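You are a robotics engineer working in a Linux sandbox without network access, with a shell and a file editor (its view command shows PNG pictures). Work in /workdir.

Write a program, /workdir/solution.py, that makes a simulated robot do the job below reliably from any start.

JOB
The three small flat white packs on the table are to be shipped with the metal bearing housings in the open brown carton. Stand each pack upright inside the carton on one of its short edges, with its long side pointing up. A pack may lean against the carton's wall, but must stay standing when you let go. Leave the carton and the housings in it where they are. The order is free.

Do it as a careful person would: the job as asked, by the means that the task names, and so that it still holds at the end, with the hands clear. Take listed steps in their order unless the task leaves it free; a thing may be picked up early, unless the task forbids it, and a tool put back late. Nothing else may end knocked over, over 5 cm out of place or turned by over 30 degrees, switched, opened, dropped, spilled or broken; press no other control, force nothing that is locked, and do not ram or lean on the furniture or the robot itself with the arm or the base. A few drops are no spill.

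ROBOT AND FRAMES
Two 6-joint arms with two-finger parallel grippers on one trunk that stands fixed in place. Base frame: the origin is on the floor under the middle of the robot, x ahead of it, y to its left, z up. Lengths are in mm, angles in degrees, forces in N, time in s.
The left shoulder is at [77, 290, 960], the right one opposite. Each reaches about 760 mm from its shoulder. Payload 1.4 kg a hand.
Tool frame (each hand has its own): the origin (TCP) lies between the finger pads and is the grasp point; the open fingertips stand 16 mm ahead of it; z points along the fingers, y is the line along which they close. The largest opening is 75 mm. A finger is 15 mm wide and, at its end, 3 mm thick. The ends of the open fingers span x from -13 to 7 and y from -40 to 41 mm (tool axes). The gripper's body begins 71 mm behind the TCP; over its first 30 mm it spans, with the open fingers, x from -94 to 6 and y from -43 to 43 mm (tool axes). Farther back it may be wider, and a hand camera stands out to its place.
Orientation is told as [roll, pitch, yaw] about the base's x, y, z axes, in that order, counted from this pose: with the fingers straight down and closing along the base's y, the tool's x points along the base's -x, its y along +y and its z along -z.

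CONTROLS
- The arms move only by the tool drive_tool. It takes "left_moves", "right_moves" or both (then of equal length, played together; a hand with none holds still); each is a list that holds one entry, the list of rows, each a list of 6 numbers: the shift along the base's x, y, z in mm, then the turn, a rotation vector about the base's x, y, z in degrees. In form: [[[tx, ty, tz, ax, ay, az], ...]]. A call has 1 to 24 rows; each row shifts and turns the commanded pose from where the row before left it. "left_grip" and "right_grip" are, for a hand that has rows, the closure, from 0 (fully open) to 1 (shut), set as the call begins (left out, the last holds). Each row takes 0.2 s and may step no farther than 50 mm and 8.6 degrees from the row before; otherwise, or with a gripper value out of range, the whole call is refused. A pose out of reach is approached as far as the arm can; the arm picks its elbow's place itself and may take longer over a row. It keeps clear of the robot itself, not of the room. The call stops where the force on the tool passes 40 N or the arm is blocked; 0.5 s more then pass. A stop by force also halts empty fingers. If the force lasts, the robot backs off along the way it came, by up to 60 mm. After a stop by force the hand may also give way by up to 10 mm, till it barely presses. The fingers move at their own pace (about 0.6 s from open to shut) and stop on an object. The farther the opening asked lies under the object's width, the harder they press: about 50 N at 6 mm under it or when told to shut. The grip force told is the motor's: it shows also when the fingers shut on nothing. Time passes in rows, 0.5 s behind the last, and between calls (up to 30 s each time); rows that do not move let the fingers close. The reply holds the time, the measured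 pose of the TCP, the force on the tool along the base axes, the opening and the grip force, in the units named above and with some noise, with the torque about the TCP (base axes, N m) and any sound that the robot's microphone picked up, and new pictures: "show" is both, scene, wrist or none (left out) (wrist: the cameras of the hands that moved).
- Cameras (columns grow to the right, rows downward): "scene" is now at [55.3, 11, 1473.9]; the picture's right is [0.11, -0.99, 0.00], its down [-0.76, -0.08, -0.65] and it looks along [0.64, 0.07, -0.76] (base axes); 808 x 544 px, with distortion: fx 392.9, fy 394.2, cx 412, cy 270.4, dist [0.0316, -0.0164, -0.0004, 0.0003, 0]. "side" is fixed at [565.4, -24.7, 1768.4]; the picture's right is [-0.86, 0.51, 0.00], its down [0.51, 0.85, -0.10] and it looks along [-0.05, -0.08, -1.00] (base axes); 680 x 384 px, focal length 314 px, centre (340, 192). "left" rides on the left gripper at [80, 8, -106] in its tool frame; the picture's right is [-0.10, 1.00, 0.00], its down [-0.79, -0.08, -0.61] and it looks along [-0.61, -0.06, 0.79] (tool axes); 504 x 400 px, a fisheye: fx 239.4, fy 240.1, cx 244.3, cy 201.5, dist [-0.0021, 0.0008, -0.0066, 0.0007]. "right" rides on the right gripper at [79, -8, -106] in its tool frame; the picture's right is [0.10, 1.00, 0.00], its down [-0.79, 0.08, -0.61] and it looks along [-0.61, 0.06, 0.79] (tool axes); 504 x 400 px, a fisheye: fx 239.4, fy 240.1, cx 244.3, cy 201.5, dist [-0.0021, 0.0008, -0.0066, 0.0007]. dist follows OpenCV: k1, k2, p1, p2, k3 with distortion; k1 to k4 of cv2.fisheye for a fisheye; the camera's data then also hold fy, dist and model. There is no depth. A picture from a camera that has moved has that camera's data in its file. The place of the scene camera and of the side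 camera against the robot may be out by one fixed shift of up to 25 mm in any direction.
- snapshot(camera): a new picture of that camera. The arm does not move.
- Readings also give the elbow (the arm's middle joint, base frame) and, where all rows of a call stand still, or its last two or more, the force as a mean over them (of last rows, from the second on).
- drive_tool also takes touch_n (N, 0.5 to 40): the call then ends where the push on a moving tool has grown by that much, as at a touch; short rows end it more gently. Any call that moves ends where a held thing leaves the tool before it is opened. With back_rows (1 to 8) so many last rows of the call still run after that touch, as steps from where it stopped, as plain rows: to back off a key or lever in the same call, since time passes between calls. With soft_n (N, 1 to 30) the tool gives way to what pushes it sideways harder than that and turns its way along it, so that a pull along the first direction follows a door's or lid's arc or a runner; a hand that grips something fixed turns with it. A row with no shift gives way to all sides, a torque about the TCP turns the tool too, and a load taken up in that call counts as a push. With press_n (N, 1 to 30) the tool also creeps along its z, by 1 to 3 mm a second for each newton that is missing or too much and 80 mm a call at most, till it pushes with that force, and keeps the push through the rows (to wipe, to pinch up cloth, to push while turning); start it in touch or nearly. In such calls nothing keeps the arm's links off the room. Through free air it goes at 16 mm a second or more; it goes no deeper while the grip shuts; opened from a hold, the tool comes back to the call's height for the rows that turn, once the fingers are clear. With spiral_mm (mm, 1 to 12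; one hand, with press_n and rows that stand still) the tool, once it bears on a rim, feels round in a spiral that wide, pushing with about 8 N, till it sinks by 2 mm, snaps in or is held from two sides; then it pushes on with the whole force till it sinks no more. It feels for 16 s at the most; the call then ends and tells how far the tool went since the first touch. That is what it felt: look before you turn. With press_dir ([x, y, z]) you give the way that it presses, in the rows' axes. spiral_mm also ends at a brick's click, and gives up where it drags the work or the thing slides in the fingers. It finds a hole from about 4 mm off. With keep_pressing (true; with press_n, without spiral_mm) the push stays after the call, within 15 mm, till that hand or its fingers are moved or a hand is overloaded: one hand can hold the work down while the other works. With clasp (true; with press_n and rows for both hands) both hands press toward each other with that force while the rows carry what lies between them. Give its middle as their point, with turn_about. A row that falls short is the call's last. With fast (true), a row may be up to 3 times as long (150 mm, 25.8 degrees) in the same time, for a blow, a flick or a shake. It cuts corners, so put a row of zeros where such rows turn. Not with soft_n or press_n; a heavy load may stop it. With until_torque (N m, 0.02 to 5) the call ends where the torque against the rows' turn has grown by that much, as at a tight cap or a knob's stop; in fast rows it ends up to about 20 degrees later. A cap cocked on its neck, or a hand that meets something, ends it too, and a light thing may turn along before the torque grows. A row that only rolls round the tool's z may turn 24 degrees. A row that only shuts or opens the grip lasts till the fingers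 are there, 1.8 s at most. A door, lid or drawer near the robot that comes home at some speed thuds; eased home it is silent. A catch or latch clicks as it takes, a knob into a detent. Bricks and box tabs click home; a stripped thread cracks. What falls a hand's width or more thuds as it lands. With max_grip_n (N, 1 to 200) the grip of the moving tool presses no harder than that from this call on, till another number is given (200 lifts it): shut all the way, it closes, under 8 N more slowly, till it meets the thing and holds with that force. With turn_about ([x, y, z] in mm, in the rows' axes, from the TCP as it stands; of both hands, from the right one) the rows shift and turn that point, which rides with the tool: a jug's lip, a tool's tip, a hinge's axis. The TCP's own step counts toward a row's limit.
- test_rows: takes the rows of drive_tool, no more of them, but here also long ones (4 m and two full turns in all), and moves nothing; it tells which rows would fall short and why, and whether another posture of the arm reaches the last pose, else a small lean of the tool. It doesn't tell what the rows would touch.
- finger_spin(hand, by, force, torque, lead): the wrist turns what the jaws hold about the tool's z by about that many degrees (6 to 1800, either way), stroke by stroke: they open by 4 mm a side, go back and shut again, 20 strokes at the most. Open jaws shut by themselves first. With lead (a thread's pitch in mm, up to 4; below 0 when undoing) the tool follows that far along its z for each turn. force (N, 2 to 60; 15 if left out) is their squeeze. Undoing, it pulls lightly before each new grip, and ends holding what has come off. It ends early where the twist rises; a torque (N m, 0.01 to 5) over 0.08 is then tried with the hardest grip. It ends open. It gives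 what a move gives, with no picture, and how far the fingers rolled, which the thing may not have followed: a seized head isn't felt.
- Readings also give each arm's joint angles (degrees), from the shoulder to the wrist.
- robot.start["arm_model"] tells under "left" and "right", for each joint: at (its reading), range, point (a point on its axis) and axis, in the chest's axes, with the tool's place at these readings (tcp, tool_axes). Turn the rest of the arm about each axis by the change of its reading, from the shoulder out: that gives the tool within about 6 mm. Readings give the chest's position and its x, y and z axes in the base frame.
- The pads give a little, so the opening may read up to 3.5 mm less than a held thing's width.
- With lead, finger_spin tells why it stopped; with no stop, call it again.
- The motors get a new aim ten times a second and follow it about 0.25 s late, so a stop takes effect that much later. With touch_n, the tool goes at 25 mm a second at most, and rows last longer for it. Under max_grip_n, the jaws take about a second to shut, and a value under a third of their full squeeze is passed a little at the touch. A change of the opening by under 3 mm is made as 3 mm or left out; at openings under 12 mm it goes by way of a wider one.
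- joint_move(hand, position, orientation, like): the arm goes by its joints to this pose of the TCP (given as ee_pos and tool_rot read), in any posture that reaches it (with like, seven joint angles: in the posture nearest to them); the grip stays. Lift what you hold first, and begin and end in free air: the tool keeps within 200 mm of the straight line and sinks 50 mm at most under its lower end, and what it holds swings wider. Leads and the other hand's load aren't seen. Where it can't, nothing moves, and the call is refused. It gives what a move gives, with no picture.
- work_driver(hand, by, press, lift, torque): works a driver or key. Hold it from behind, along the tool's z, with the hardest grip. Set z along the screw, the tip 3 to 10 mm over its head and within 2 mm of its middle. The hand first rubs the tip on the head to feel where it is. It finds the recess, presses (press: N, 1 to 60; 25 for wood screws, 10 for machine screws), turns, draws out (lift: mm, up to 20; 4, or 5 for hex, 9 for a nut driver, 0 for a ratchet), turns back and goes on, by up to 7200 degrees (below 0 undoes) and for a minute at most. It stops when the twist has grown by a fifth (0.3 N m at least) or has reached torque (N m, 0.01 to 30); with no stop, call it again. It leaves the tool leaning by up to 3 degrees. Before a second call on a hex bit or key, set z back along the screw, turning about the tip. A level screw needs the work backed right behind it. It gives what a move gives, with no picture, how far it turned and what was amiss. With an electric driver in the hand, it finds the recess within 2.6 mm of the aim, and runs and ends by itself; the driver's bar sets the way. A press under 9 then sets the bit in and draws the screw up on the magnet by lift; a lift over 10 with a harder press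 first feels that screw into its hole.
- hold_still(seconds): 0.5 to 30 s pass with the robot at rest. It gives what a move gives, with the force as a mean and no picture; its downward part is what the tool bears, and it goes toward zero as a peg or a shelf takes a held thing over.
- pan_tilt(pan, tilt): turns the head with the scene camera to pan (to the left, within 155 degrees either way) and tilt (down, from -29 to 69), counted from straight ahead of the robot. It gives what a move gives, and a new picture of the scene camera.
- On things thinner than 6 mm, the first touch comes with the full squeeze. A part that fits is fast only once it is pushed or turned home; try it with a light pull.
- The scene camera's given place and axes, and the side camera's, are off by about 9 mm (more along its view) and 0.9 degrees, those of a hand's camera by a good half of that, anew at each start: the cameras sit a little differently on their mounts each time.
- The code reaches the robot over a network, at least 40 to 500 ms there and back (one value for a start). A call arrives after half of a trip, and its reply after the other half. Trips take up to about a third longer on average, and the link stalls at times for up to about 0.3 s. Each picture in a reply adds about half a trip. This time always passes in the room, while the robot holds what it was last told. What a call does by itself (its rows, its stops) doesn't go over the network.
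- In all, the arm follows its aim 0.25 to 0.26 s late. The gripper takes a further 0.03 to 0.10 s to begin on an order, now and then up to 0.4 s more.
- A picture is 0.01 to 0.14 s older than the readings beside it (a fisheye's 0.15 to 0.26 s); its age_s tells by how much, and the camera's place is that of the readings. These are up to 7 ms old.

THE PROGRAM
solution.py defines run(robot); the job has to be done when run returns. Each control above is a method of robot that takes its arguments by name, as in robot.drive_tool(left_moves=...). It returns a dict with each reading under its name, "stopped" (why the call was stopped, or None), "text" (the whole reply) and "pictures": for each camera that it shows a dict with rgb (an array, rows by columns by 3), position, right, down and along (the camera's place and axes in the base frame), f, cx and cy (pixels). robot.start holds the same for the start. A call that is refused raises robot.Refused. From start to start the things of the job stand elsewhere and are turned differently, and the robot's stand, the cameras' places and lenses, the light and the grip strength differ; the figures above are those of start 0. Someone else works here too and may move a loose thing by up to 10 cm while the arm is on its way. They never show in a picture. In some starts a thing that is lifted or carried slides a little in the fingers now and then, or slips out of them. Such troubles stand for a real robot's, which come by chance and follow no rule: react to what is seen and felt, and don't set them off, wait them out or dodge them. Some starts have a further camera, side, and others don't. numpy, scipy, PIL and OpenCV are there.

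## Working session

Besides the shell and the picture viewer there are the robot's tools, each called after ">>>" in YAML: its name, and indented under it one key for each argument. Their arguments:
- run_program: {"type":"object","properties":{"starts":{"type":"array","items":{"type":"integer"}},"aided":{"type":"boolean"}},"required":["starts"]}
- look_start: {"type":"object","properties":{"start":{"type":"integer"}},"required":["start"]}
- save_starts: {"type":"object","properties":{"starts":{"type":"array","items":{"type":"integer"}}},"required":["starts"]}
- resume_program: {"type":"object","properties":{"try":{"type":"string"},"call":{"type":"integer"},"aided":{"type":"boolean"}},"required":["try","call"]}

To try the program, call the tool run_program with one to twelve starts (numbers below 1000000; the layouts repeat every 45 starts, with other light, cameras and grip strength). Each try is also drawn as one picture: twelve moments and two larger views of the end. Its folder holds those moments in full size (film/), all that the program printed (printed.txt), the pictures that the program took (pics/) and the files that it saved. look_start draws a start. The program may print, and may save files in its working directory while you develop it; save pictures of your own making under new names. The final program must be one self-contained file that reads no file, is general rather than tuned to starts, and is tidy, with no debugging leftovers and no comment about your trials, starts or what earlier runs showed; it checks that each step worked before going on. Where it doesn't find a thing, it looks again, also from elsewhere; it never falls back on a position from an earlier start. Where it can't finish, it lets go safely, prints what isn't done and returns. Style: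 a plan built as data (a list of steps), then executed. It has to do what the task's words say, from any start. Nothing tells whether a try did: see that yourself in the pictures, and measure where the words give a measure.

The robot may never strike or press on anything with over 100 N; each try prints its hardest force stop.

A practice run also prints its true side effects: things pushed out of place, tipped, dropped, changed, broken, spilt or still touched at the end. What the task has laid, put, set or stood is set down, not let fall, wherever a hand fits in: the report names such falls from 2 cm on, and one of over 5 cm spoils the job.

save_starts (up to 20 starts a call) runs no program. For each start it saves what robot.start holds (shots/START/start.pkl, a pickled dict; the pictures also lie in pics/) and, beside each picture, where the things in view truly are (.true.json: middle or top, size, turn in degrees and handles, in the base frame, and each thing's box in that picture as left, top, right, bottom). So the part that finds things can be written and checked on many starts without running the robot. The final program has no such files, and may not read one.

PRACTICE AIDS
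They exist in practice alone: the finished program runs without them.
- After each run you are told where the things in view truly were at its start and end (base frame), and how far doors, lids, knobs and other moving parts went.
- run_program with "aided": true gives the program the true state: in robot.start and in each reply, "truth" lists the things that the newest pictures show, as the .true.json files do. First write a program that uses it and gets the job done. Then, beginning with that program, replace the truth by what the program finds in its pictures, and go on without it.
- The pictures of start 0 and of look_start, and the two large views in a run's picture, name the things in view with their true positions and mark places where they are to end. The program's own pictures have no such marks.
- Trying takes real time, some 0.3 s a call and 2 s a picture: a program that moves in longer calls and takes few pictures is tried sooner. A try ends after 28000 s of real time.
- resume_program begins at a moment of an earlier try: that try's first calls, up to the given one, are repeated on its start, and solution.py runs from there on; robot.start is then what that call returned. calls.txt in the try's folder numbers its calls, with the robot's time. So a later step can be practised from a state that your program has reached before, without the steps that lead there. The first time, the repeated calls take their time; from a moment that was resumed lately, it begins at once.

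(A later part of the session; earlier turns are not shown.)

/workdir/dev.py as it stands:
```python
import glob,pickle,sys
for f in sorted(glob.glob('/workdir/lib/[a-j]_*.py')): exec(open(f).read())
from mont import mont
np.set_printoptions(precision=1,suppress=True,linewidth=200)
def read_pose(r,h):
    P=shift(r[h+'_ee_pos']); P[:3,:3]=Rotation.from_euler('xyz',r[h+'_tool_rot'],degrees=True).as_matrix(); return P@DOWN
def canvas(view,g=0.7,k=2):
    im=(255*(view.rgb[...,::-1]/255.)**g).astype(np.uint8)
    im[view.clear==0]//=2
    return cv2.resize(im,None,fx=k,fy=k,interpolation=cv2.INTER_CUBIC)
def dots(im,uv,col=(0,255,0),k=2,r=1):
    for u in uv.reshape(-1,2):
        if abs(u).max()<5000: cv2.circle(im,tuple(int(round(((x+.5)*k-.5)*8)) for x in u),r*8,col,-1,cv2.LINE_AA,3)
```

>>> run_program:
  starts: [90,96,101,103,106,112,158,120,121,122,123,128]
  aided: true

```text
start 90: the program ran to its end; ended at 701 s after 325 calls; force stops 0; side effects: none; picture: runs/031_start90/film.png
truly, at the start (base frame, mm): blister pack middle [652.0, -214.0, 758.0], turned 4.0 degrees; housing carton top [642.0, -32.0, 753.0], turned -19.0 degrees; blister pack middle [695.0, 150.0, 758.0], turned -123.0 degrees; blister pack middle [659.0, 248.0, 758.0], turned -69.0 degrees; bearing in the bearing housing middle [591.0, 15.0, 776.0], slid to 0.0 (shut 0.0, open 7.0); bearing in the bearing housing middle [569.0, -33.0, 776.0], slid to 0.0 (shut 0.0, open 7.0); roll of hazard tape middle [541.0, 325.0, 774.0], turned -90.0 degrees; bearing housing middle [591.0, 15.0, 763.0], turned -19.0 degrees; bearing housing middle [569.0, -33.0, 763.0], turned -21.0 degrees; open carton middle [642.0, -32.0, 806.0], turned -19.0 degrees; bearing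 in the bearing housing middle [648.0, -5.0, 776.0], slid to 0.0 (shut 0.0, open 7.0); bearing housing middle [648.0, -5.0, 763.0], turned -19.0 degrees; bearing in the bearing housing middle [636.0, -59.0, 776.0], slid to 0.0 (shut 0.0, open 7.0); bearing housing middle [636.0, -59.0, 763.0], turned -19.0 degrees
truly, at the end (base frame, mm): blister pack middle [584.0, 18.0, 788.0], turned -15.0 degrees; housing carton top [666.0, -40.0, 753.0], turned -20.0 degrees; blister pack middle [669.0, -105.0, 788.0], turned 165.0 degrees; blister pack middle [472.0, -145.0, 758.0], turned 1.0 degrees; roll of hazard tape middle [541.0, 325.0, 774.0], turned -90.0 degrees
truly, parts that move: bearing in the bearing housing slides from 0 (shut) to 7 (open) mm: 0 at the start, 0 to 0 on the way, 0 at the end
trouble: a pack stands too near the place that was meant for the next one
trouble: the pack does not hang in the fingers as it should
trouble: there is no place left in the carton that a hand can reach
trouble: there is no place left in the carton that a hand can reach
trouble: there is no place left in the carton that a hand can reach
trouble: there is no place left in the carton that a hand can reach
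trouble: there is no place left in the carton that a hand can reach
trouble: there is no place left in the carton that a hand can reach
trouble: there is no place left in the carton that a hand can reach
trouble: there is no place left in the carton that a hand can reach
trouble: there is no place left in the carton that a hand can reach
trouble: there is no place left in the carton that a hand can reach
trouble: there is no place left in the carton that a hand can reach
trouble: there is no place left in the carton that a hand can reach
not done: 1 of the 3 packs could not be seen standing upright in the carton
done ['[-97.  26.  38.] 90', '[ 25. -60.  38.] 90']

start 96: the program ran to its end; ended at 648 s after 421 calls; force stops 0; side effects: none; picture: runs/031_start96/film.png
truly, at the start (base frame, mm): blister pack middle [473.0, -140.0, 758.0], turned 63.0 degrees; housing carton top [642.0, 24.0, 753.0], turned 92.0 degrees; blister pack middle [659.0, 265.0, 758.0], turned -154.0 degrees; blister pack middle [510.0, 219.0, 758.0], turned 3.0 degrees; roll of hazard tape middle [478.0, 375.0, 774.0], turned -90.0 degrees; bearing housing middle [609.0, 87.0, 763.0], turned 91.0 degrees; bearing in the bearing housing middle [615.0, 19.0, 776.0], slid to 0.0 (shut 0.0, open 7.0); bearing housing middle [615.0, 19.0, 763.0], turned 92.0 degrees; bearing in the bearing housing middle [668.0, 88.0, 776.0], slid to 0.0 (shut 0.0, open 7.0); open carton middle [642.0, 24.0, 806.0], turned 92.0 degrees; bearing housing middle [668.0, 88.0, 763.0], turned 93.0 degrees; bearing in the bearing housing middle [669.0, 28.0, 776.0], slid to 0.0 (shut 0.0, open 7.0); bearing in the bearing housing middle [617.0, -40.0, 776.0], slid to 0.0 (shut 0.0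, open 7.0); bearing housing middle [669.0, 28.0, 763.0], turned 92.0 degrees; bearing housing middle [617.0, -40.0, 763.0], turned 92.0 degrees
truly, at the end (base frame, mm): blister pack middle [686.0, -29.0, 785.0], turned -88.0 degrees; housing carton top [641.0, 24.0, 753.0], turned 92.0 degrees; blister pack middle [580.0, 32.0, 788.0], turned 153.0 degrees; blister pack middle [648.0, 126.0, 788.0], turned -27.0 degrees; roll of hazard tape middle [478.0, 375.0, 774.0], turned -90.0 degrees
truly, parts that move: bearing in the bearing housing slides from 0 (shut) to 7 (open) mm: 0 at the start, 0 to 0 on the way, 0 at the end; servo press left start button slides from 0 (shut) to 5 (open) mm: -0 at the start, -0 to -0 on the way, -0 at the end
trouble: the left hand cannot get the pack down to the carton's floor
trouble: the pack has turned in the fingers
trouble: the left hand cannot get the pack down to the carton's floor
trouble: a pack stands too near the place that was meant for the next one
trouble: there is no way to push the pack upright
trouble: there is no way to push the pack upright
trouble: there is no way to push the pack upright
trouble: there is no way to push the pack upright
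trouble: there is no way to push the pack upright
trouble: there is no way to push the pack upright
trouble: there is no way to push the pack upright
trouble: there is no way to push the pack upright
trouble: no pack is seen standing where it was put
trouble: there is no way to push the pack upright
not done: 1 of the 3 packs could not be seen standing upright in the carton
done ['[55. 43. 35.] 158', '[-10. -61.  38.] 90', '[-102.   11.   38.] 90']

start 101: the program ran to its end; ended at 1026 s after 493 calls; force stops 0; side effects: none; picture: runs/031_start101/film.png
truly, at the start (base frame, mm): blister pack middle [636.0, -196.0, 758.0], turned 88.0 degrees; housing carton top [568.0, -21.0, 753.0], turned 20.0 degrees; blister pack middle [760.0, 200.0, 758.0], turned -90.0 degrees; blister pack middle [578.0, 175.0, 758.0], turned 30.0 degrees; bearing in the bearing housing middle [499.0, -17.0, 776.0], slid to 0.0 (shut 0.0, open 7.0); bearing housing middle [499.0, -17.0, 763.0], turned 20.0 degrees; bearing in the bearing housing middle [555.0, 3.0, 776.0], slid to 0.0 (shut 0.0, open 7.0); bearing housing middle [555.0, 3.0, 763.0], turned 20.0 degrees; bearing in the bearing housing middle [512.0, -68.0, 776.0], slid to 0.0 (shut 0.0, open 7.0); open carton middle [568.0, -21.0, 806.0], turned 20.0 degrees; bearing housing middle [512.0, -68.0, 763.0], turned 18.0 degrees; roll of hazard tape middle [565.0, 375.0, 774.0], turned -90.0 degrees; bearing in the bearing housing middle [618.0, 29.0, 776.0], slid to 0.0 (shut 0.0, open 7.0); bearing in the bearing housing middle [580.0, -46.0, 776.0], slid to 0.0 (shut 0.0, open 7.0); bearing housing middle [618.0, 29.0, 763.0], turned 19.0 degrees; bearing housing middle [580.0, -46.0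, 763.0], turned 20.0 degrees
truly, at the end (base frame, mm): 
truly, parts that move: bearing in the bearing housing slides from 0 (shut) to 7 (open) mm: 0 at the start, 0 to 0 on the way, 0 at the end; servo press left start button slides from 0 (shut) to 5 (open) mm: -0 at the start, -0 to -0 on the way, -0 at the end
trouble: no pack is seen standing where it was put
trouble: the pack slipped out of the fingers
trouble: the right hand cannot get the pack down to the carton's floor
trouble: the pack slipped out of the fingers
trouble: the pack slipped out of the fingers
trouble: the left hand does not see the pack where it was
trouble: the left hand does not see the pack where it was
trouble: the left hand does not see the pack where it was
trouble: the left hand does not see the pack where it was
trouble: the left hand does not see the pack where it was
trouble: the left hand does not see the pack where it was
trouble: the left hand does not see the pack where it was
trouble: the left hand does not see the pack where it was
trouble: the left hand does not see the pack where it was
not done: 3 of the 3 packs could not be seen standing upright in the carton
done []

start 103: the program ran to its end; ended at 1105 s after 487 calls; force stops 0; side effects: none; picture: runs/031_start103/film.png
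truly, at the start (base frame, mm): blister pack middle [413.0, -135.0, 758.0], turned -59.0 degrees; housing carton top [625.0, 22.0, 753.0], turned -89.0 degrees; blister pack middle [687.0, 193.0, 758.0], turned 20.0 degrees; blister pack middle [535.0, 326.0, 758.0], turned 98.0 degrees; roll of hazard tape middle [460.0, 425.0, 774.0], turned -90.0 degrees; bearing in the bearing housing middle [599.0, 90.0, 776.0], slid to 0.0 (shut 0.0, open 7.0); bearing housing middle [599.0, 90.0, 763.0], turned -91.0 degrees; bearing in the bearing housing middle [598.0, 18.0, 776.0], slid to 0.0 (shut 0.0, open 7.0); bearing housing middle [598.0, 18.0, 763.0], turned -89.0 degrees; bearing in the bearing housing middle [651.0, 86.0, 776.0], slid to 0.0 (shut 0.0, open 7.0); open carton middle [625.0, 22.0, 806.0], turned -89.0 degrees; bearing housing middle [651.0, 86.0, 763.0], turned -89.0 degrees; bearing in the bearing housing middle [598.0, -42.0, 776.0], slid to 0.0 (shut 0.0, open 7.0); bearing in the bearing housing middle [652.0, 26.0, 776.0], slid to 0.0 (shut 0.0, open 7.0); bearing housing middle [598.0, -42.0, 763.0], turned -88.0 degrees; bearing housing middle [652.0, 26.0, 763.0], turned -88.0 degrees
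truly, at the end (base frame, mm): blister pack middle [643.0, -77.0, 788.0], turned 26.0 degrees; housing carton top [623.0, 23.0, 753.0], turned -88.0 degrees; blister pack middle [566.0, -9.0, 788.0], turned 17.0 degrees; blister pack middle [565.0, 55.0, 788.0], turned -155.0 degrees; roll of hazard tape middle [460.0, 425.0, 774.0], turned -90.0 degrees
truly, parts that move: bearing in the bearing housing slides from 0 (shut) to 7 (open) mm: 0 at the start, 0 to 0 on the way, 0 at the end; servo press left start button slides from 0 (shut) to 5 (open) mm: -0 at the start, -0 to -0 on the way, -0 at the end
trouble: the left hand is held up on its way into the carton
trouble: no pack is seen standing where it was put
trouble: the left hand does not see the pack where it was
trouble: the left hand does not see the pack where it was
trouble: the left hand does not see the pack where it was
trouble: the left hand does not see the pack where it was
trouble: the left hand does not see the pack where it was
trouble: the left hand does not see the pack where it was
trouble: the left hand does not see the pack where it was
trouble: the left hand does not see the pack where it was
trouble: the left hand does not see the pack where it was
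trouble: the left hand does not see the pack where it was
trouble: the left hand does not see the pack where it was
trouble: no pack is seen standing where it was put
not done: 1 of the 3 packs could not be seen standing upright in the carton
done ['[101.  16.  38.] 90', '[ 30. -58.  38.] 90', '[-34. -57.  38.] 90']

start 106: the program ran to its end; ended at 392 s after 242 calls; force stops 0; side effects: none; picture: runs/031_start106/film.png
truly, at the start (base frame, mm): blister pack middle [701.0, -260.0, 758.0], turned 162.0 degrees; housing carton top [638.0, -90.0, 753.0], turned -167.0 degrees; blister pack middle [754.0, 150.0, 758.0], turned -90.0 degrees; blister pack middle [664.0, 243.0, 758.0], turned -83.0 degrees; bearing in the bearing housing middle [583.0, -135.0, 776.0], slid to 0.0 (shut 0.0, open 7.0); bearing in the bearing housing middle [570.0, -78.0, 776.0], slid to 0.0 (shut 0.0, open 7.0); bearing housing middle [583.0, -135.0, 763.0], turned -168.0 degrees; bearing housing middle [570.0, -78.0, 763.0], turned -165.0 degrees; open carton middle [638.0, -90.0, 806.0], turned -167.0 degrees; bearing in the bearing housing middle [629.0, -64.0, 776.0], slid to 0.0 (shut 0.0, open 7.0); bearing in the bearing housing middle [648.0, -116.0, 776.0], slid to 0.0 (shut 0.0, open 7.0); bearing housing middle [629.0, -64.0, 763.0], turned -166.0 degrees; bearing housing middle [648.0, -116.0, 763.0], turned -166.0 degrees; roll of hazard tape middle [559.0, 325.0, 774.0], turned -90.0 degrees; bearing in the bearing housing middle [706.0, -102.0, 776.0], slid to 0.0 (shut 0.0, open 7.0); bearing housing middle [706.0, -102.0, 763.0], turned -166.0 degrees
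truly, at the end (base frame, mm): blister pack middle [707.0, -130.0, 788.0], turned -63.0 degrees; housing carton top [638.0, -90.0, 753.0], turned -167.0 degrees; blister pack middle [642.0, -148.0, 788.0], turned -63.0 degrees; blister pack middle [599.0, -42.0, 788.0], turned -63.0 degrees; roll of hazard tape middle [559.0, 325.0, 774.0], turned -90.0 degrees
truly, parts that move: bearing in the bearing housing slides from 0 (shut) to 7 (open) mm: 0 at the start, 0 to 0 on the way, 0 at the end; servo press left start button slides from 0 (shut) to 5 (open) mm: -0 at the start, -0 to -0 on the way, -0 at the end
trouble: the right hand cannot turn the pack between its pads
done ['[ 58. -54.  38.] 90', '[ -9. -57.  38.] 90', '[-27.  56.  38.] 90']

start 112: the program ran to its end; ended at 1116 s after 447 calls; force stops 0; side effects: none; picture: runs/031_start112/film.png
truly, at the start (base frame, mm): blister pack middle [351.0, -129.0, 758.0], turned -5.0 degrees; housing carton top [391.0, 41.0, 753.0], turned -88.0 degrees; blister pack middle [591.0, 293.0, 758.0], turned 177.0 degrees; blister pack middle [459.0, 292.0, 758.0], turned 42.0 degrees; bearing in the bearing housing middle [365.0, -23.0, 776.0], slid to 0.0 (shut 0.0, open 7.0); bearing in the bearing housing middle [364.0, 37.0, 776.0], slid to 0.0 (shut 0.0, open 7.0); open carton middle [391.0, 41.0, 806.0], turned -88.0 degrees; bearing housing middle [365.0, -23.0, 763.0], turned -87.0 degrees; bearing housing middle [364.0, 37.0, 763.0], turned -88.0 degrees; bearing in the bearing housing middle [364.0, 109.0, 776.0], slid to 0.0 (shut 0.0, open 7.0); bearing in the bearing housing middle [424.0, -22.0, 776.0], slid to 0.0 (shut 0.0, open 7.0); bearing in the bearing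 housing middle [418.0, 46.0, 776.0], slid to 0.0 (shut 0.0, open 7.0); bearing housing middle [364.0, 109.0, 763.0], turned -90.0 degrees; bearing housing middle [424.0, -22.0, 763.0], turned -89.0 degrees; bearing housing middle [418.0, 46.0, 763.0], turned -87.0 degrees; bearing in the bearing housing middle [416.0, 105.0, 776.0], slid to 0.0 (shut 0.0, open 7.0)
truly, at the end (base frame, mm): blister pack middle [419.0, 58.0, 788.0], turned -110.0 degrees; housing carton top [391.0, 41.0, 753.0], turned -88.0 degrees; blister pack middle [483.0, 385.0, 758.0], turned 88.0 degrees; blister pack middle [407.0, 142.0, 788.0], turned 43.0 degrees; roll of hazard tape middle [355.0, 418.0, 774.0], turned -90.0 degrees; bearing in the bearing housing middle [363.0, 109.0, 776.0], slid to 0.0 (shut 0.0, open 7.0); bearing housing middle [363.0, 109.0, 763.0], turned -89.0 degrees
truly, parts that move: bearing in the bearing housing slides from 0 (shut) to 7 (open) mm: 0 at the start, 0 to 0 on the way, 0 at the end; servo press left start button slides from 0 (shut) to 5 (open) mm: -0 at the start, -0 to -0 on the way, -0 at the end
trouble: the pack slipped out of the fingers
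trouble: the left hand does not see the pack where it was
trouble: the right hand does not see the pack where it was
trouble: the left hand does not see the pack where it was
trouble: the pack slipped out of the fingers
trouble: the right hand does not see the pack where it was
trouble: the left hand cannot turn the pack between its pads
trouble: the left hand does not get down to the pack
trouble: the pack slipped out of the fingers
trouble: the left hand does not see the pack where it was
trouble: the left hand does not see the pack where it was
trouble: the right hand does not see the pack where it was
trouble: the left hand does not see the pack where it was
trouble: the right hand does not see the pack where it was
not done: 2 of the 3 packs could not be seen standing upright in the carton
done ['[-16.  29.  38.] 180', '[-100.   20.   38.] 90']

start 158: the program ran to its end; ended at 379 s after 226 calls; force stops 0; side effects: none; picture: runs/031_start158/film.png
truly, at the start (base frame, mm): blister pack middle [312.0, -521.0, 758.0], turned 152.0 degrees; housing carton top [465.0, -405.0, 753.0], turned -124.0 degrees; blister pack middle [699.0, -345.0, 758.0], turned -135.0 degrees; blister pack middle [540.0, -195.0, 758.0], turned 76.0 degrees; bearing in the bearing housing middle [441.0, -392.0, 776.0], slid to 0.0 (shut 0.0, open 7.0); bearing in the bearing housing middle [406.0, -441.0, 776.0], slid to 0.0 (shut 0.0, open 7.0); open carton middle [465.0, -405.0, 806.0], turned -124.0 degrees; bearing housing middle [441.0, -392.0, 763.0], turned -124.0 degrees; bearing housing middle [406.0, -441.0, 763.0], turned -123.0 degrees; bearing in the bearing housing middle [483.0, -334.0, 776.0], slid to 0.0 (shut 0.0, open 7.0);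 bearing housing middle [483.0, -334.0, 763.0], turned -126.0 degrees; bearing in the bearing housing middle [489.0, -417.0, 776.0], slid to 0.0 (shut 0.0, open 7.0); bearing in the bearing housing middle [454.0, -475.0, 776.0], slid to 0.0 (shut 0.0, open 7.0); bearing housing middle [489.0, -417.0, 763.0], turned -124.0 degrees; bearing in the bearing housing middle [523.0, -368.0, 776.0], slid to 0.0 (shut 0.0, open 7.0); bearing housing middle [454.0, -475.0, 763.0], turned -125.0 degrees
truly, at the end (base frame, mm): blister pack middle [534.0, -339.0, 788.0], turned 108.0 degrees; housing carton top [465.0, -405.0, 753.0], turned -124.0 degrees; blister pack middle [456.0, -322.0, 788.0], turned 108.0 degrees; blister pack middle [386.0, -425.0, 788.0], turned -72.0 degrees; bearing in the bearing housing middle [408.0, -443.0, 776.0], slid to 0.0 (shut 0.0, open 7.0); bearing housing middle [408.0, -443.0, 763.0], turned -124.0 degrees; bearing in the bearing housing middle [441.0, -392.0, 776.0], slid to 0.0 (shut 0.0, open 7.0); open carton middle [465.0, -405.0, 806.0], turned -124.0 degrees; bearing in the bearing housing middle [454.0, -475.0, 776.0], slid to 0.0 (shut 0.0, open 7.0); bearing housing middle [441.0, -392.0, 763.0], turned -124.0 degrees; bearing housing middle [454.0, -475.0, 763.0], turned -125.0 degrees; servo press left start button middle [497.0, -655.0, 960.0], slid to -0.0 (shut 0.0, open 5.0); bearing in the bearing housing middle [489.0, -418.0, 776.0], slid to 0.0 (shut 0.0, open 7.0); bearing housing middle [489.0, -418.0, 763.0], turned -124.0 degrees; bearing in the bearing housing middle [482.0, -334.0, 776.0], slid to 0.0 (shut 0.0, open 7.0); bearing housing middle [482.0, -334.0, 763.0], turned -125.0 degrees
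truly, parts that move: bearing in the bearing housing slides from 0 (shut) to 7 (open) mm: 0 at the start, 0 to 0 on the way, 0 at the end; servo press left start button slides from 0 (shut) to 5 (open) mm: -0 at the start, -0 to -0 on the way, -0 at the end
trouble: a pack stands too near the place that was meant for the next one
done ['[64. 54. 38.] 90', '[-61.  55.  38.] 90', '[ 93. -20.  38.] 90', '[-61.  54.  38.] 90']

start 120: the program ran to its end; ended at 379 s after 229 calls; force stops 0; side effects: none; picture: runs/031_start120/film.png
truly, at the start (base frame, mm): blister pack middle [486.0, -190.0, 758.0], turned 153.0 degrees; housing carton top [635.0, -21.0, 753.0], turned -15.0 degrees; blister pack middle [724.0, 200.0, 758.0], turned -90.0 degrees; blister pack middle [493.0, 255.0, 758.0], turned 157.0 degrees; roll of hazard tape middle [529.0, 375.0, 774.0], turned -90.0 degrees; bearing in the bearing housing middle [580.0, 21.0, 776.0], slid to 0.0 (shut 0.0, open 7.0); bearing housing middle [580.0, 21.0, 763.0], turned -15.0 degrees; bearing in the bearing housing middle [562.0, -28.0, 776.0], slid to 0.0 (shut 0.0, open 7.0); bearing housing middle [562.0, -28.0, 763.0], turned -17.0 degrees
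truly, at the end (base frame, mm): blister pack middle [545.0, 31.0, 788.0], turned 113.0 degrees; housing carton top [635.0, -21.0, 753.0], turned -15.0 degrees; blister pack middle [626.0, -76.0, 788.0], turned 113.0 degrees; blister pack middle [657.0, 36.0, 788.0], turned 113.0 degrees; roll of hazard tape middle [529.0, 375.0, 774.0], turned -90.0 degrees
truly, parts that move: bearing in the bearing housing slides from 0 (shut) to 7 (open) mm: 0 at the start, 0 to 0 on the way, 0 at the end; servo press left start button slides from 0 (shut) to 5 (open) mm: -0 at the start, -0 to -0 on the way, -0 at the end
done ['[-100.   27.   38.] 90', '[  6. -55.  38.] 90', '[ 6. 61. 38.] 90']

start 121: the program ran to its end; ended at 443 s after 253 calls; force stops 0; side effects: none; picture: runs/031_start121/film.png
truly, at the start (base frame, mm): blister pack middle [573.0, -216.0, 758.0], turned 173.0 degrees; housing carton top [637.0, -31.0, 753.0], turned -147.0 degrees; blister pack middle [749.0, 200.0, 758.0], turned -90.0 degrees; blister pack middle [659.0, 206.0, 758.0], turned -172.0 degrees; roll of hazard tape middle [554.0, 375.0, 774.0], turned -90.0 degrees; bearing in the bearing housing middle [569.0, -42.0, 776.0], slid to 0.0 (shut 0.0, open 7.0); bearing housing middle [569.0, -42.0, 763.0], turned -146.0 degrees; bearing in the bearing housing middle [620.0, -10.0, 776.0], slid to 0.0 (shut 0.0, open 7.0); bearing housing middle [620.0, -10.0, 763.0], turned -147.0 degrees; open carton middle [637.0, -31.0, 806.0], turned -147.0 degrees
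truly, at the end (base frame, mm): blister pack middle [545.0, -75.0, 788.0], turned -115.0 degrees; housing carton top [637.0, -31.0, 753.0], turned -147.0 degrees; blister pack middle [605.0, 14.0, 788.0], turned -114.0 degrees; blister pack middle [660.0, -88.0, 788.0], turned -115.0 degrees; roll of hazard tape middle [554.0, 375.0, 774.0], turned -90.0 degrees
truly, parts that move: bearing in the bearing housing slides from 0 (shut) to 7 (open) mm: 0 at the start, 0 to 0 on the way, 0 at the end
trouble: the left hand does not see the pack where it was
done ['[-101.   13.   38.] 90', '[-12. -60.  38.] 90', '[-2. 55. 38.] 90']

start 122: the program ran to its end; ended at 355 s after 240 calls; force stops 0; side effects: none; picture: runs/031_start122/film.png
truly, at the start (base frame, mm): blister pack middle [516.0, -197.0, 758.0], turned -153.0 degrees; housing carton top [489.0, 41.0, 753.0], turned 77.0 degrees; blister pack middle [626.0, 167.0, 758.0], turned 94.0 degrees; blister pack middle [597.0, 304.0, 758.0], turned 9.0 degrees; bearing in the bearing housing middle [473.0, 110.0, 776.0], slid to 0.0 (shut 0.0, open 7.0); bearing housing middle [473.0, 110.0, 763.0], turned 76.0 degrees; roll of hazard tape middle [484.0, 375.0, 774.0], turned -90.0 degrees; bearing in the bearing housing middle [462.0, 44.0, 776.0], slid to 0.0 (shut 0.0, open 7.0); open carton middle [489.0, 41.0, 806.0], turned 77.0 degrees; bearing housing middle [462.0, 44.0, 763.0], turned 77.0 degrees; bearing in the bearing housing middle [531.0, 96.0, 776.0], slid to 0.0 (shut 0.0, open 7.0); bearing housing middle [531.0, 96.0, 763.0], turned 78.0 degrees; bearing in the bearing housing middle [516.0, 38.0, 776.0], slid to 0.0 (shut 0.0, open 7.0); bearing in the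 bearing housing middle [448.0, -15.0, 776.0], slid to 0.0 (shut 0.0, open 7.0); bearing housing middle [516.0, 38.0, 763.0], turned 77.0 degrees; bearing housing middle [448.0, -15.0, 763.0], turned 77.0 degrees
truly, at the end (base frame, mm): blister pack middle [448.0, -45.0, 788.0], turned -179.0 degrees; housing carton top [489.0, 41.0, 753.0], turned 77.0 degrees; blister pack middle [451.0, 106.0, 788.0], turned 177.0 degrees; blister pack middle [430.0, 34.0, 788.0], turned 1.0 degrees; roll of hazard tape middle [484.0, 375.0, 774.0], turned -90.0 degrees
truly, parts that move: bearing in the bearing housing slides from 0 (shut) to 7 (open) mm: 0 at the start, 0 to 0 on the way, 0 at the end
trouble: the left hand does not see the pack where it was
done ['[-93.  21.  38.] 90', '[55. 52. 38.] 90', '[-20.  56.  38.] 90']

start 123: the program ran to its end; ended at 400 s after 242 calls; force stops 0; side effects: none; picture: runs/031_start123/film.png
truly, at the start (base frame, mm): blister pack middle [564.0, -174.0, 758.0], turned -126.0 degrees; housing carton top [476.0, 8.0, 753.0], turned -83.0 degrees; blister pack middle [634.0, 229.0, 758.0], turned 65.0 degrees; blister pack middle [542.0, 191.0, 758.0], turned -54.0 degrees; bearing in the bearing housing middle [443.0, 73.0, 776.0], slid to 0.0 (shut 0.0, open 7.0); bearing housing middle [443.0, 73.0, 763.0], turned -85.0 degrees; bearing in the bearing housing middle [495.0, 74.0, 776.0], slid to 0.0 (shut 0.0, open 7.0); bearing in the bearing housing middle [449.0, 2.0, 776.0], slid to 0.0 (shut 0.0, open 7.0); open carton middle [476.0, 8.0, 806.0], turned -83.0 degrees; bearing housing middle [495.0, 74.0, 763.0], turned -83.0 degrees; bearing housing middle [449.0, 2.0, 763.0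], turned -83.0 degrees; roll of hazard tape middle [427.0, 375.0, 774.0], turned -90.0 degrees; bearing in the bearing housing middle [503.0, 15.0, 776.0], slid to 0.0 (shut 0.0, open 7.0); bearing housing middle [503.0, 15.0, 763.0], turned -82.0 degrees; bearing in the bearing housing middle [456.0, -58.0, 776.0], slid to 0.0 (shut 0.0, open 7.0); bearing housing middle [456.0, -58.0, 763.0], turned -82.0 degrees
truly, at the end (base frame, mm): blister pack middle [423.0, -14.0, 788.0], turned 138.0 degrees; housing carton top [476.0, 8.0, 753.0], turned -83.0 degrees; blister pack middle [487.0, 105.0, 788.0], turned -42.0 degrees; blister pack middle [417.0, 53.0, 788.0], turned -42.0 degrees; roll of hazard tape middle [427.0, 375.0, 774.0], turned -90.0 degrees
truly, parts that move: bearing in the bearing housing slides from 0 (shut) to 7 (open) mm: 0 at the start, 0 to 0 on the way, 0 at the end; servo press left start button slides from 0 (shut) to 5 (open) mm: -0 at the start, -0 to -0 on the way, -0 at the end
trouble: the right hand does not see the pack where it was
trouble: the left hand cannot turn the pack between its pads
done ['[ 15. -55.  38.] 90', '[-95.  23.  38.] 90', '[-52. -53.  38.] 90']

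start 128: the program ran to its end; ended at 996 s after 513 calls; force stops 0; side effects: none; picture: runs/031_start128/film.png
truly, at the start (base frame, mm): blister pack middle [530.0, -198.0, 758.0], turned -49.0 degrees; housing carton top [566.0, -7.0, 753.0], turned -149.0 degrees; blister pack middle [716.0, 200.0, 758.0], turned -90.0 degrees; blister pack middle [606.0, 197.0, 758.0], turned -157.0 degrees; bearing in the bearing housing middle [497.0, -16.0, 776.0], slid to 0.0 (shut 0.0, open 7.0); bearing housing middle [497.0, -16.0, 763.0], turned -147.0 degrees; bearing in the bearing housing middle [549.0, 15.0, 776.0], slid to 0.0 (shut 0.0, open 7.0); bearing housing middle [549.0, 15.0, 763.0], turned -149.0 degrees; roll of hazard tape middle [521.0, 375.0, 774.0], turned -90.0 degrees; open carton middle [566.0, -7.0, 806.0], turned -149.0 degrees; bearing in the bearing housing middle [612.0, 50.0, 776.0], slid to 0.0 (shut 0.0, open 7.0); bearing housing middle [612.0, 50.0, 763.0], turned -151.0 degrees; bearing in the bearing housing middle [527.0, -67.0, 776.0], slid to 0.0 (shut 0.0, open 7.0); bearing housing middle [527.0, -67.0, 763.0], turned -150.0 degrees; bearing in the bearing housing middle [583.0, -29.0, 776.0], slid to 0.0 (shut 0.0, open 7.0); bearing housing middle [583.0, -29.0, 763.0], turned -148.0 degrees
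truly, at the end (base frame, mm): blister pack middle [576.0, -65.0, 788.0], turned 123.0 degrees; housing carton top [566.0, -7.0, 753.0], turned -149.0 degrees; blister pack middle [716.0, 200.0, 758.0], turned -90.0 degrees; blister pack middle [371.0, 53.0, 758.0], turned -100.0 degrees; roll of hazard tape middle [521.0, 375.0, 774.0], turned -90.0 degrees
truly, parts that move: bearing in the bearing housing slides from 0 (shut) to 7 (open) mm: 0 at the start, 0 to 0 on the way, 0 at the end; servo press left start button slides from 0 (shut) to 5 (open) mm: -0 at the start, -0 to -0 on the way, -0 at the end
trouble: the pack slipped out of the fingers
trouble: the left hand does not see the pack where it was
trouble: the right hand does not see the pack where it was
trouble: the left hand does not see the pack where it was
trouble: the right hand does not get down to the pack
trouble: the right hand does not get down to the pack
trouble: the left hand does not see the pack where it was
trouble: the right hand does not see the pack where it was
trouble: the left hand does not get down to the pack
trouble: the right hand does not see the pack where it was
trouble: the left hand does not get down to the pack
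trouble: the right hand does not get down to the pack
trouble: the left hand does not see the pack where it was
trouble: the right hand does not see the pack where it was
not done: 2 of the 3 packs could not be seen standing upright in the carton
done ['[-21. -55.  38.] 90']
```

```bash
cd /workdir && cat lg.sh sl.py; grep -v "^    TEXT" runs/031_start90/log.txt | cut -c1-200 | awk '/no place left/{n++} n<1' | tail -75
```

```text
#!/bin/bash
# lg.sh run start pattern before after
grep -n -B${4:-4} -A${5:-0} -E "$3" /workdir/runs/$1_start$2/log.txt | sed -E 's/est\(c\) //; s/ +/ /g; s/\[ /[/g; s/the //g; s/\.0( |$)/\1/g' | cut -c1-${W:-170}
from dev import *
L=pickle.load(open(sys.argv[1]+'/log.pkl','rb')); idx=[int(i) for i in sys.argv[4:]] or range(len(L)); ims=[]
for i in idx:
    l=L[i]; v=View(l['pic']); v.pose=l['cam']; im=canvas(v)
    if l.get('carton') is not None: dots(im,v.project(carry(carton_middle(l['carton']),carton_outline(v,l['carton'],10)[0])),r=2)
    if l.get('held') is not None: dots(im,v.project(carry(l['tool']@l['held'],card_edges(6)[0])),(0,0,255),r=2)
    elif l.get('pack') is not None: dots(im,v.project(carry(l['pack'],card_edges(6)[0])),(255,0,255),r=2)
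    ims.append(im[:600,100:900] if v.fisheye else im)
mont(ims,'v/a.png',int(sys.argv[2]),float(sys.argv[3]),[f"{i} {L[i]['tag']}" for i in idx])
  [3] carton 0.94 (25,) [646.1 -24.8 -19.3]
  [4] carton 0.78  [643.4 -26.4 -19.2]
  housings [(-69, -26), (-64, 27), (-2, 27), (4, -29), (65, -30), (66, 31)]
#14 t18.1 orient the right arm right
  tips True [-3.   8.2 -3.8 -0.3 -0.1 -0. ]
  [5] carton 0.00 (70,) [643.4 -26.4 -19.2]
  [6] carton 0.84 (70,) [640.4 -30.7 -19.6]
  [7] carton 0.86 (25,) [640.  -32.4 -19.5]
#25 t35.4 survey the table
  [8] carton 0.95  [640.1 -32.3 -19.5]
#27 t39.6 grip the pack with the right hand right 1
  [9] pack 1.00 [ 650.4 -215.3    4.1] est(c) [  71. -169.    8.] true-est [-2.2  0.2  0. ] tilt 0
  [10] pack 1.00 [ 650.  -216.5    4. ] est(c) [  71.2 -169.9    8. ] true-est [-2.5  1.1  0. ] tilt 0
  [11] pack 1.00 [ 649.8 -216.6    4. ] est(c) [  71.1 -170.     8. ] true-est [-2.4  1.2  0. ] tilt 0
#40 t67.4 turn the pack upright right -23
   plan_pivot cost=2.4 wall=1.0 along=72.0 tip=-12.0 tilt=0.0 extra=0.0
  [12] carton 0.84  [639.5 -32.2 -19.6] swing 46.0 pinch [-23.4   0.    2.9] est(c) [-87.3 -80.6 175.9] true-est [-0.7  1.6 -0.9] tilt 21 (was 46; )
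  [13] carton 0.93  [639.4 -32.4 -19.6] swing -24.0 pinch [-28.   0.   3.] est(c) [-86.2 -97.6 162.2] true-est [-1.1  0.9  1.8] tilt 85 (was -27; 0.95)
#51 t85.2 stand the pack in the carton right cost=15.2 wall=0.0 along=36.0 tip=24.0 lean=12.0 rest=11.0 drop=9.0 arch=0.0 slope=1.0 inward=14.0 hand=right
  [14] carton 0.95  [638.2 -33.7 -19.7] swing -24.0 pinch [-27.3   0.    3. ] est(c) [-77.8 -31.9 170.5] true-est [-1.  -0.5  0.5] tilt 99 (was -24; 0.98)
    lower #54 n0 off [ 1.8 -1.1  1.5] F [-6.3 -2.9 -1.9] w 49.7
    lower #58 n3 off [ 0.7 -0.4 -4.2] F [6.2 2.1 0. ] w 49.7
  [15] carton 1.00  [638.3 -33.4 -19.7] swing -24.0 pinch [-27.3   0.    3. ] est(c) [-91.8   2.   89.2] true-est [-0.9 -0.1  0.8] tilt 100
    lower #62 n2 off [-0.4 -0.9 -2. ] F [-4.6 -2.7  0.1] w 49.7
    lower #65 n2 off [ 0.9 -0.7 -0.4] F [ 0.1  0.6 -2. ] w 49.7
    lower #68 n2 off [ 0.3 -1.9 -3.3] F [ 7.   3.3 -1.1] w 49.7
    lower #70 n1 off [-1.3 -1.1 -3.7] F [-2.8 -0.4  0.5] w 49.7
#73 t116.6 check that the pack stands cost=15.2 wall=0.0 along=36.0 tip=24.0 lean=12.0 rest=11.0 drop=9.0 arch=0.0 slope=1.0 inward=14.0 hand=right out=4.0 found=1.0 checked=0.0
  [16] carton 0.91  [638.4 -33.5 -19.7]
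  standing 0.99 [-9.3  5.3]  est(c) [-97.  36.  38.] true-est [-0.  -9.1  0. ] tilt 90
#77 t124.5 draw the pack nearer right 0
   plan_drag cost=13.0 move=[-180.    0.    0.] arm=left press=(cost=5.2 aside=0.0 tilt=40.0 roll=75.0 spot=0.0)
  [17] pack 1.00 [688.7 148.5  56.1] est(c) [-13.2 187.7   8. ] true-est [4.  1.7 0. ] tilt 0
  [18] pack 1.00 [510.1 151.3  56.5] est(c) [-182.   130.1    8. ] true-est [2.  5.6 0. ] tilt 0
#93 t155.6 grip the pack with the right hand right 0
  [19] pack 1.00 [511.6 155.3  57.1] est(c) [-181.9  134.3    8. ] true-est [1.9 1.5 0. ] tilt 0
  [20] pack 1.00 [509.6 156.6  57.2] est(c) [-184.3  134.7    8. ] true-est [4.3 1.  0. ] tilt 0
  [21] pack 1.00 [511.  155.7  57. ] est(c) [-182.7  134.2    8. ] true-est [2.7 1.6 0. ] tilt 0
#110 t182.2 turn the pack upright right -28
   plan_pivot cost=2.4 wall=1.0 along=72.0 tip=-12.0 tilt=0.0 extra=0.0
  [22] carton 0.87  [638.1 -32.1 -19.6] swing 46.0 pinch [-23.7   0.    1.6] est(c) [-89.9 -77.2 179. ] true-est [ 0.2  2.9 -2. ] tilt 17 (was 46; )
  [23] carton 0.85  [638.1 -32.1 -19.6] swing -27.0 pinch [-28.7   0.    3.5] est(c) [ -84.6 -103.   154.2] true-est [0.7 0.2 2.8] tilt 86 (was -32; 1.00)
#122 t201.0 stand the pack in the carton right cost=27.4 wall=1.0 along=-24.0 tip=-30.0 lean=12.0 rest=16.0 drop=0.0 arch=0.0 slope=1.0 inward=14.0 hand=right
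  [24] carton 0.66  [638.  -32.3 -19.6] swing -28.0 pinch [-28.  -1.   3.] est(c) [-69.3 -35.6 172. ] true-est [-0.   0.9  1. ] tilt 103 (was -27; 0.99)
    lower #126 n2 off [-0.1 -0.4 -2.7] F [5.5 4.9 2. ] w 49.7
    lower #129 n2 off [-0.1 -1.1 -0.6] F [-1.4  0.5 -1. ] w 49.7
  [25] carton 0.88  [637.8 -32.6 -19.6] swing -28.0 pinch [-28.  -1.   3.] est(c) [-24.7 -49.   93.9] true-est [0.7 0.9 1.1] tilt 103
    lower #133 n2 off [-0.1  2.  -1.6] F [-7.3 -3.2 -0.4] w 49.7
    lower #136 n2 off [-0.1  0.3 -2.6] F [ 9.7  5.5 -2.8] w 49.7
    lower #139 n2 off [-0.9  0.4 -3.4] F [ 2.5 -0.3 -1.5] w 49.7
    lower #140 n0 off [0.5 0.3 1.1] F [-7.8 -3.3  1.1] w 49.7
#143 t230.1 check that the pack stands cost=27.4 wall=1.0 along=-24.0 tip=-30.0 lean=12.0 rest=16.0 drop=0.0 arch=0.0 slope=1.0 inward=14.0 hand=right out=4.0 found=1.0 checked=0.0
  [26] carton 0.92  [638.  -32.4 -19.6]
  standing 0.89 [2.7 4. ]  est(c) [ 24. -57.  38.] true-est [ 0.7 -2.1  0. ] tilt 90
trouble: a pack stands too near the place that was meant for the next one
#148 t237.9 survey the table
  [27] carton 0.95  [638.  -32.5 -19.6]
#150 t242.0 draw the pack nearer left 0
   plan_drag cost=12.3 move=[-138.6  -80.     0. ] arm=left press=(cost=2.7 aside=0.0 tilt=19.0 roll=-105.0 spot=0.0)
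  [28] pack 1.00 [655.  249.6 110.7] est(c) [-78.4 271.3   8. ] true-est [-1.3 -2.4  0. ] tilt 0
  [29] pack 1.00 [528.  170.5 109.3] est(c) [-171.4  154.1    8. ] true-est [-1.8  0.   0. ] tilt 0
#165 t271.6 grip the pack with the left hand left 0
  [30] pack 1.00 [526.6 172.5 109. ] est(c) [-173.1  155.5    8. ] true-est [-0.1 -1.5  0. ] tilt 0
  [31] pack 1.00 [525.6 170.8 108.8] est(c) [-172.8  153.4    8. ] true-est [-0.4  0.7  0. ] tilt 0
  [32] pack 0.94 [525.6 169.7 109. ] est(c) [-172.2  152.3    8. ] true-est [-1.   1.8  0. ] tilt 0
#177 t288.2 turn the pack upright left -21
   plan_pivot cost=10.1 wall=0.0 along=24.0 tip=0.0 tilt=8.0 extra=0.0
  [33] carton 0.70  [636.7 -30.1 -19.4] swing 57.9 pinch [-20.6   0.    4.3] est(c) [-117.7   24.7  175.6] true-est [ 0.3 -0.4  1.4] tilt 7 (was 58; )
    pivot #188 n3 off [-16.1   9.   -3.5] F [-1.9  0.9 -0.6] w 49.7
    pivot #192 n3 off [-10.3   4.5   0.2] F [ 6.2 -4.2  2. ] w 49.7
trouble: the pack does not hang in the fingers as it should
#194 t310.7 survey the table
  [35] carton 0.98 (110,) [662.9 -37.5 -19.9] swing -25.0 pinch [-20.6   0.    4.3] est(c) [-72.9  48.5 231.4] true-est [ 10.5 -11.6   4.6] tilt 43
  [36] carton 0.00 (25,) [662.9 -37.5 -19.9] swing -25.0 pinch [-20.6   0.    4.3] est(c) [-58.2 -19.  277.6] true-est [  2.5 -15.1  -3.6] tilt 76
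  [37] carton 0.73 (25,) [662.7 -39.  -20.5] swing -25.0 pinch [-20.6   0.    4.3] est(c) [-109.7   -9.5  218.4] true-est [  1.5 -15.   -5.4] tilt 73
```

```bash
cd /workdir && python sl.py runs/031_start90 3 0.5 33 34 35 && W=150 ./lg.sh 031 96 "trouble: (the left|the pack|there)" 9 0 | head -90
```

```text
41- [18] carton 0.91 [651.4 10.7 -89.5] swing 46 pinch [-23.3 0. 3. ] [-14.5 -76.7 182. ] true-est [-0. 3.1 -1. ] tilt 12 (was 46; )
42- [19] carton 0.95 [651.4 11. -89.6] swing -48 pinch [-27.3 0. 3. ] [-11.1 -101.3 155.3] true-est [-1.5 -1.3 0.7] tilt 88 (was -50; 0.88)
43-#97 t146.2 stand pack in carton left cost=42.9 wall=1 along=6 tip=-12 lean=30 rest=16 drop=35 arch=10 slope=0 inward=14 hand=left
44- [20] carton 0.86 [652.8 9.9 -89.7] swing -48 pinch [-27.3 0. 3. ] [-20.5 -44.2 165.3] true-est [-1.1 -1.1 0.7] tilt 98 (was -48; 0.80)
45- lower #103 n2 off [0.6 0.4 -1.2] F [2.1 -0.8 0.2] w 50
46- lower #106 n2 off [0.5 -1.4 -0.3] F [12.9 -5.5 -0.6] w 50
47- [21] carton 0.95 [654.1 8. -89.8] swing -48 pinch [-27.3 0. 3. ] [-14.2 -50.7 92.4] true-est [-1.6 -1.8 -3.4] tilt 103
48- lower #110 n2 off [4.1 0.5 2.5] F [-4.2 2. -2.6] w 50
49- lower #113 n2 off [2.1 -0.9 8.6] F [-5.2 2. -2. ] w 50
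50:trouble: left hand cannot get pack down to carton's floor
51-#113 t163.6 survey table
52- [22] carton 0.94 (110,) [651.4 9. -89.5] swing -46 pinch [-27.3 0. 3. ] [63.8 -116.7 276.5] true-est [-0.7 4.4 -0.5] tilt 90
53- [23] carton 0.86 (25,) [651.1 11.8 -89.5] swing -46 pinch [-27.3 0. 3. ] [-120.3 -32.2 299.8] true-est [2.1 1.3 0.2] tilt 89
54-#121 t177.9 turn pack upright left -46
55-#121 t177.9 stand pack in carton left cost=52.6 wall=1 along=18 tip=-12 lean=30 rest=16 drop=35 arch=10 slope=0 inward=14 hand=left
56- [24] carton 0.82 [652.5 9.5 -89.6] swing -32 pinch [-28.7 0. 3. ] [-32.6 -40.1 164.8] true-est [-1.8 -1.8 2.2] tilt 83 (was -46; 0.90)
57:trouble: pack has turned in fingers
--
63- [27] carton 0.87 [652.9 10.3 -89.5] swing -33 pinch [-27.3 0. 3. ] [-74.6 -101. 164.8] true-est [-0.9 -0.4 1.2] tilt 79 (was -32; 0.93)
64- [28] carton 0.87 [653. 9.7 -89.6] swing -39 pinch [-27.3 0. 3.5] [-77.5 -103. 160.6] true-est [-1.2 -0.3 0.4] tilt 85 (was -43; 0.91)
65-#143 t221.8 stand pack in carton left cost=48.6 wall=1 along=42 tip=-6 lean=28 rest=11 drop=35 arch=10 slope=0 inward=14 hand=left
66- [29] carton 0.84 [653.5 9.6 -89.5] swing -38 pinch [-27.3 0. 3.5] [-48.2 -46.7 167.9] true-est [-0.4 -0.7 1.1] tilt 91 (was -39; 0.94)
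67- lower #145 n0 off [-0.7 0.3 2. ] F [4.2 -1.9 1.7] w 50
68- lower #146 n0 off [0.1 1.3 -1.3] F [6. -2.5 1.5] w 50
69- [30] carton 0.96 [652.9 8.5 -89.5] swing -38 pinch [-27.3 0. 3.5] [-50.4 -50.3 92.9] true-est [-2.5 -4.9 -3.9] tilt 98
70- lower #150 n2 off [3.6 -0.4 1. ] F [7.8 -2.9 2. ] w 50
71- lower #153 n2 off [0.9 -1. 6.9] F [-6.4 3.7 -0.4] w 50
72:trouble: left hand cannot get pack down to carton's floor
--
111- [47] carton 0.95 [650. 3.3 -89.9] swing -41 pinch [-28.7 -1. 3.5] [86.2 10.4 94.1] true-est [1.2 -0.5 2.9] tilt 105
112- lower #247 n2 off [-0.8 -0.2 -1. ] F [-8.9 -3.1 -1. ] w 50
113- lower #250 n2 off [-1. -0.7 -3.6] F [6.4 3.1 0.1] w 50
114- lower #253 n2 off [0.9 2.5 2. ] F [-1.5 -0.4 1.5] w 50
115- lower #255 n1 off [0.7 2.2 2. ] F [-2.7 -1.5 -0.7] w 50
116-#258 t381.1 check that pack stands cost=106.3 wall=2 along=-36 tip=-30 lean=22 rest=21 drop=35 arch=0 slope=0.5 inward=14 hand=right out=4 found=1
117- [48] carton 0.92 [649.3 1.9 -90. ]
118- standing 0.80 [14. 28.7] [97. 36. 38.] true-est [-42.5 7.1 -3. ] tilt 158
119- plan_push None
120:trouble: there is no way to push pack upright
--
124- [50] carton 0.98 [649.4 1.7 -90.1]
125- standing 0.99 [0. 0.] [-97. 10.7 38. ] true-est [-4.7 -0.1 0. ] tilt 90
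126-#268 t396.6 check that pack stands cost=53.5 wall=1 along=7.3 tip=-6 lean=34 rest=16 drop=35 arch=10 slope=0 inward=14 hand=left out=-1.3 found=1 
127- [51] carton 0.80 [649.4 2. -90.1]
128- standing 0.82 [-4.7 4. ] [-7.3 -57. 38. ] true-est [-2.8 -3.7 0. ] tilt 90
129-#272 t403.3 check that pack stands cost=106.3 wall=2 along=-22 tip=-30 lean=22 rest=21 drop=35 arch=0 slope=0.5 inward=14 hand=right out=28.7 foun
130- [52] carton 0.91 [649.4 1.9 -90.1]
131- standing 0.82 [2. 28.7] [97. 22. 38.] true-est [-42.5 21.1 -3. ] tilt 158
132- plan_push None
133:trouble: there is no way to push pack upright
--
141- standing 0.79 0 [-2.7 -57. 38. ] true-est [-7.5 -3.7 0. ] tilt 90
142- [56] carton 0.79 [649.7 1.7 -90.2]
143- standing 0.67 0 [-2.7 -57. 38. ] true-est [-7.5 -3.7 0. ] tilt 90
144- [57] carton 0.83 [649.7 1.7 -90.2]
145- standing 0.90 [7.3 -2. ] [-2.7 -57. 38. ] true-est [-7.5 -3.7 0. ] tilt 90
146-#290 t431 check that pack stands cost=106.3 wall=2 along=-20 tip=-30 lean=22 rest=21 drop=35 arch=0 slope=0.5 inward=14 hand=right out=28.7 found=
147- [58] carton 0.92 [649.6 1.4 -90.2]
148- standing 0.82 [0. 28.7] [97. 20. 38.] true-est [-42.5 23.1 -3. ] tilt 158
149- plan_push None
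150:trouble: there is no way to push pack upright
--
154- [60] carton 0.97 [649.6 1.3 -90.2]
155- standing 1.00 [0. 0.] [-97. 10.7 38. ] true-est [-4.7 -0.1 0. ] tilt 90
156-#299 t446.8 check that pack stands cost=53.5 wall=1 along=10 tip=-6 lean=34 rest=16 drop=35 arch=10 slope=0 inward=14 hand=left out=-2 found=1 che
157- [61] carton 0.83 [649.6 1.4 -90.2]
158- standing 0.84 [-4. 4.] [-10. -57. 38.] true-est [-0.1 -3.7 0. ] tilt 90
159-#303 t453.4 check that pack stands cost=106.3 wall=2 along=-20 tip=-30 lean=22 rest=21 drop=35 arch=0 slope=0.5 inward=14 hand=right out=28.7 foun
160- [62] carton 0.91 [649.5 1.3 -90.2]
161- standing 0.81 [1.3 28.7] [97. 20. 38.] true-est [-42.5 23.1 -3. ] tilt 158
162- plan_push None
163:trouble: there is no way to push pack upright
--
171- standing 0.77 0 [-6. -57. 38.] true-est [-4.1 -3.7 0. ] tilt 90
172- [66] carton 0.80 [649.8 1.2 -90.3]
173- standing 0.74 0 [-6. -57. 38.] true-est [-4.1 -3.7 0. ] tilt 90
174- [67] carton 0.84 [649.8 1.1 -90.3]
175- standing 0.97 [0.7 0.7] [-6. -57. 38.] true-est [-4.1 -3.7 0. ] tilt 90
176-#321 t481 check that pack stands cost=106.3 wall=2 along=-18.7 tip=-30 lean=22 rest=21 drop=35 arch=0 slope=0.5 inward=14 hand=right out=28.7 foun
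177- [68] carton 0.92 [649.8 1.1 -90.3]
178- standing 0.81 [-0.7 28.7] [97. 18.7 38. ] true-est [-42.5 24.5 -3. ] tilt 158
179- plan_push None
180:trouble: there is no way to push pack upright
--
184- [70] carton 0.97 [649.7 1.2 -90.3]
185- standing 0.99 [0. 0.] [-97. 10.7 38. ] true-est [-4.7 -0.1 0. ] tilt 90
186-#331 t497.7 check that pack stands cost=53.5 wall=1 along=6.7 tip=-6 lean=34 rest=16 drop=35 arch=10 slope=0 inward=14 hand=left out=0.7 found=1 c
187- [71] carton 0.96 [649.8 1.2 -90.3]
188- standing 0.81 [0.7 4.7] [-6.7 -57. 38. ] true-est [-3.5 -3.7 0. ] tilt 90
189-#335 t504.3 check that pack stands cost=106.3 wall=2 along=-19.3 tip=-30 lean=22 rest=21 drop=35 arch=0 slope=0.5 inward=14 hand=right out=28.7 fo
```

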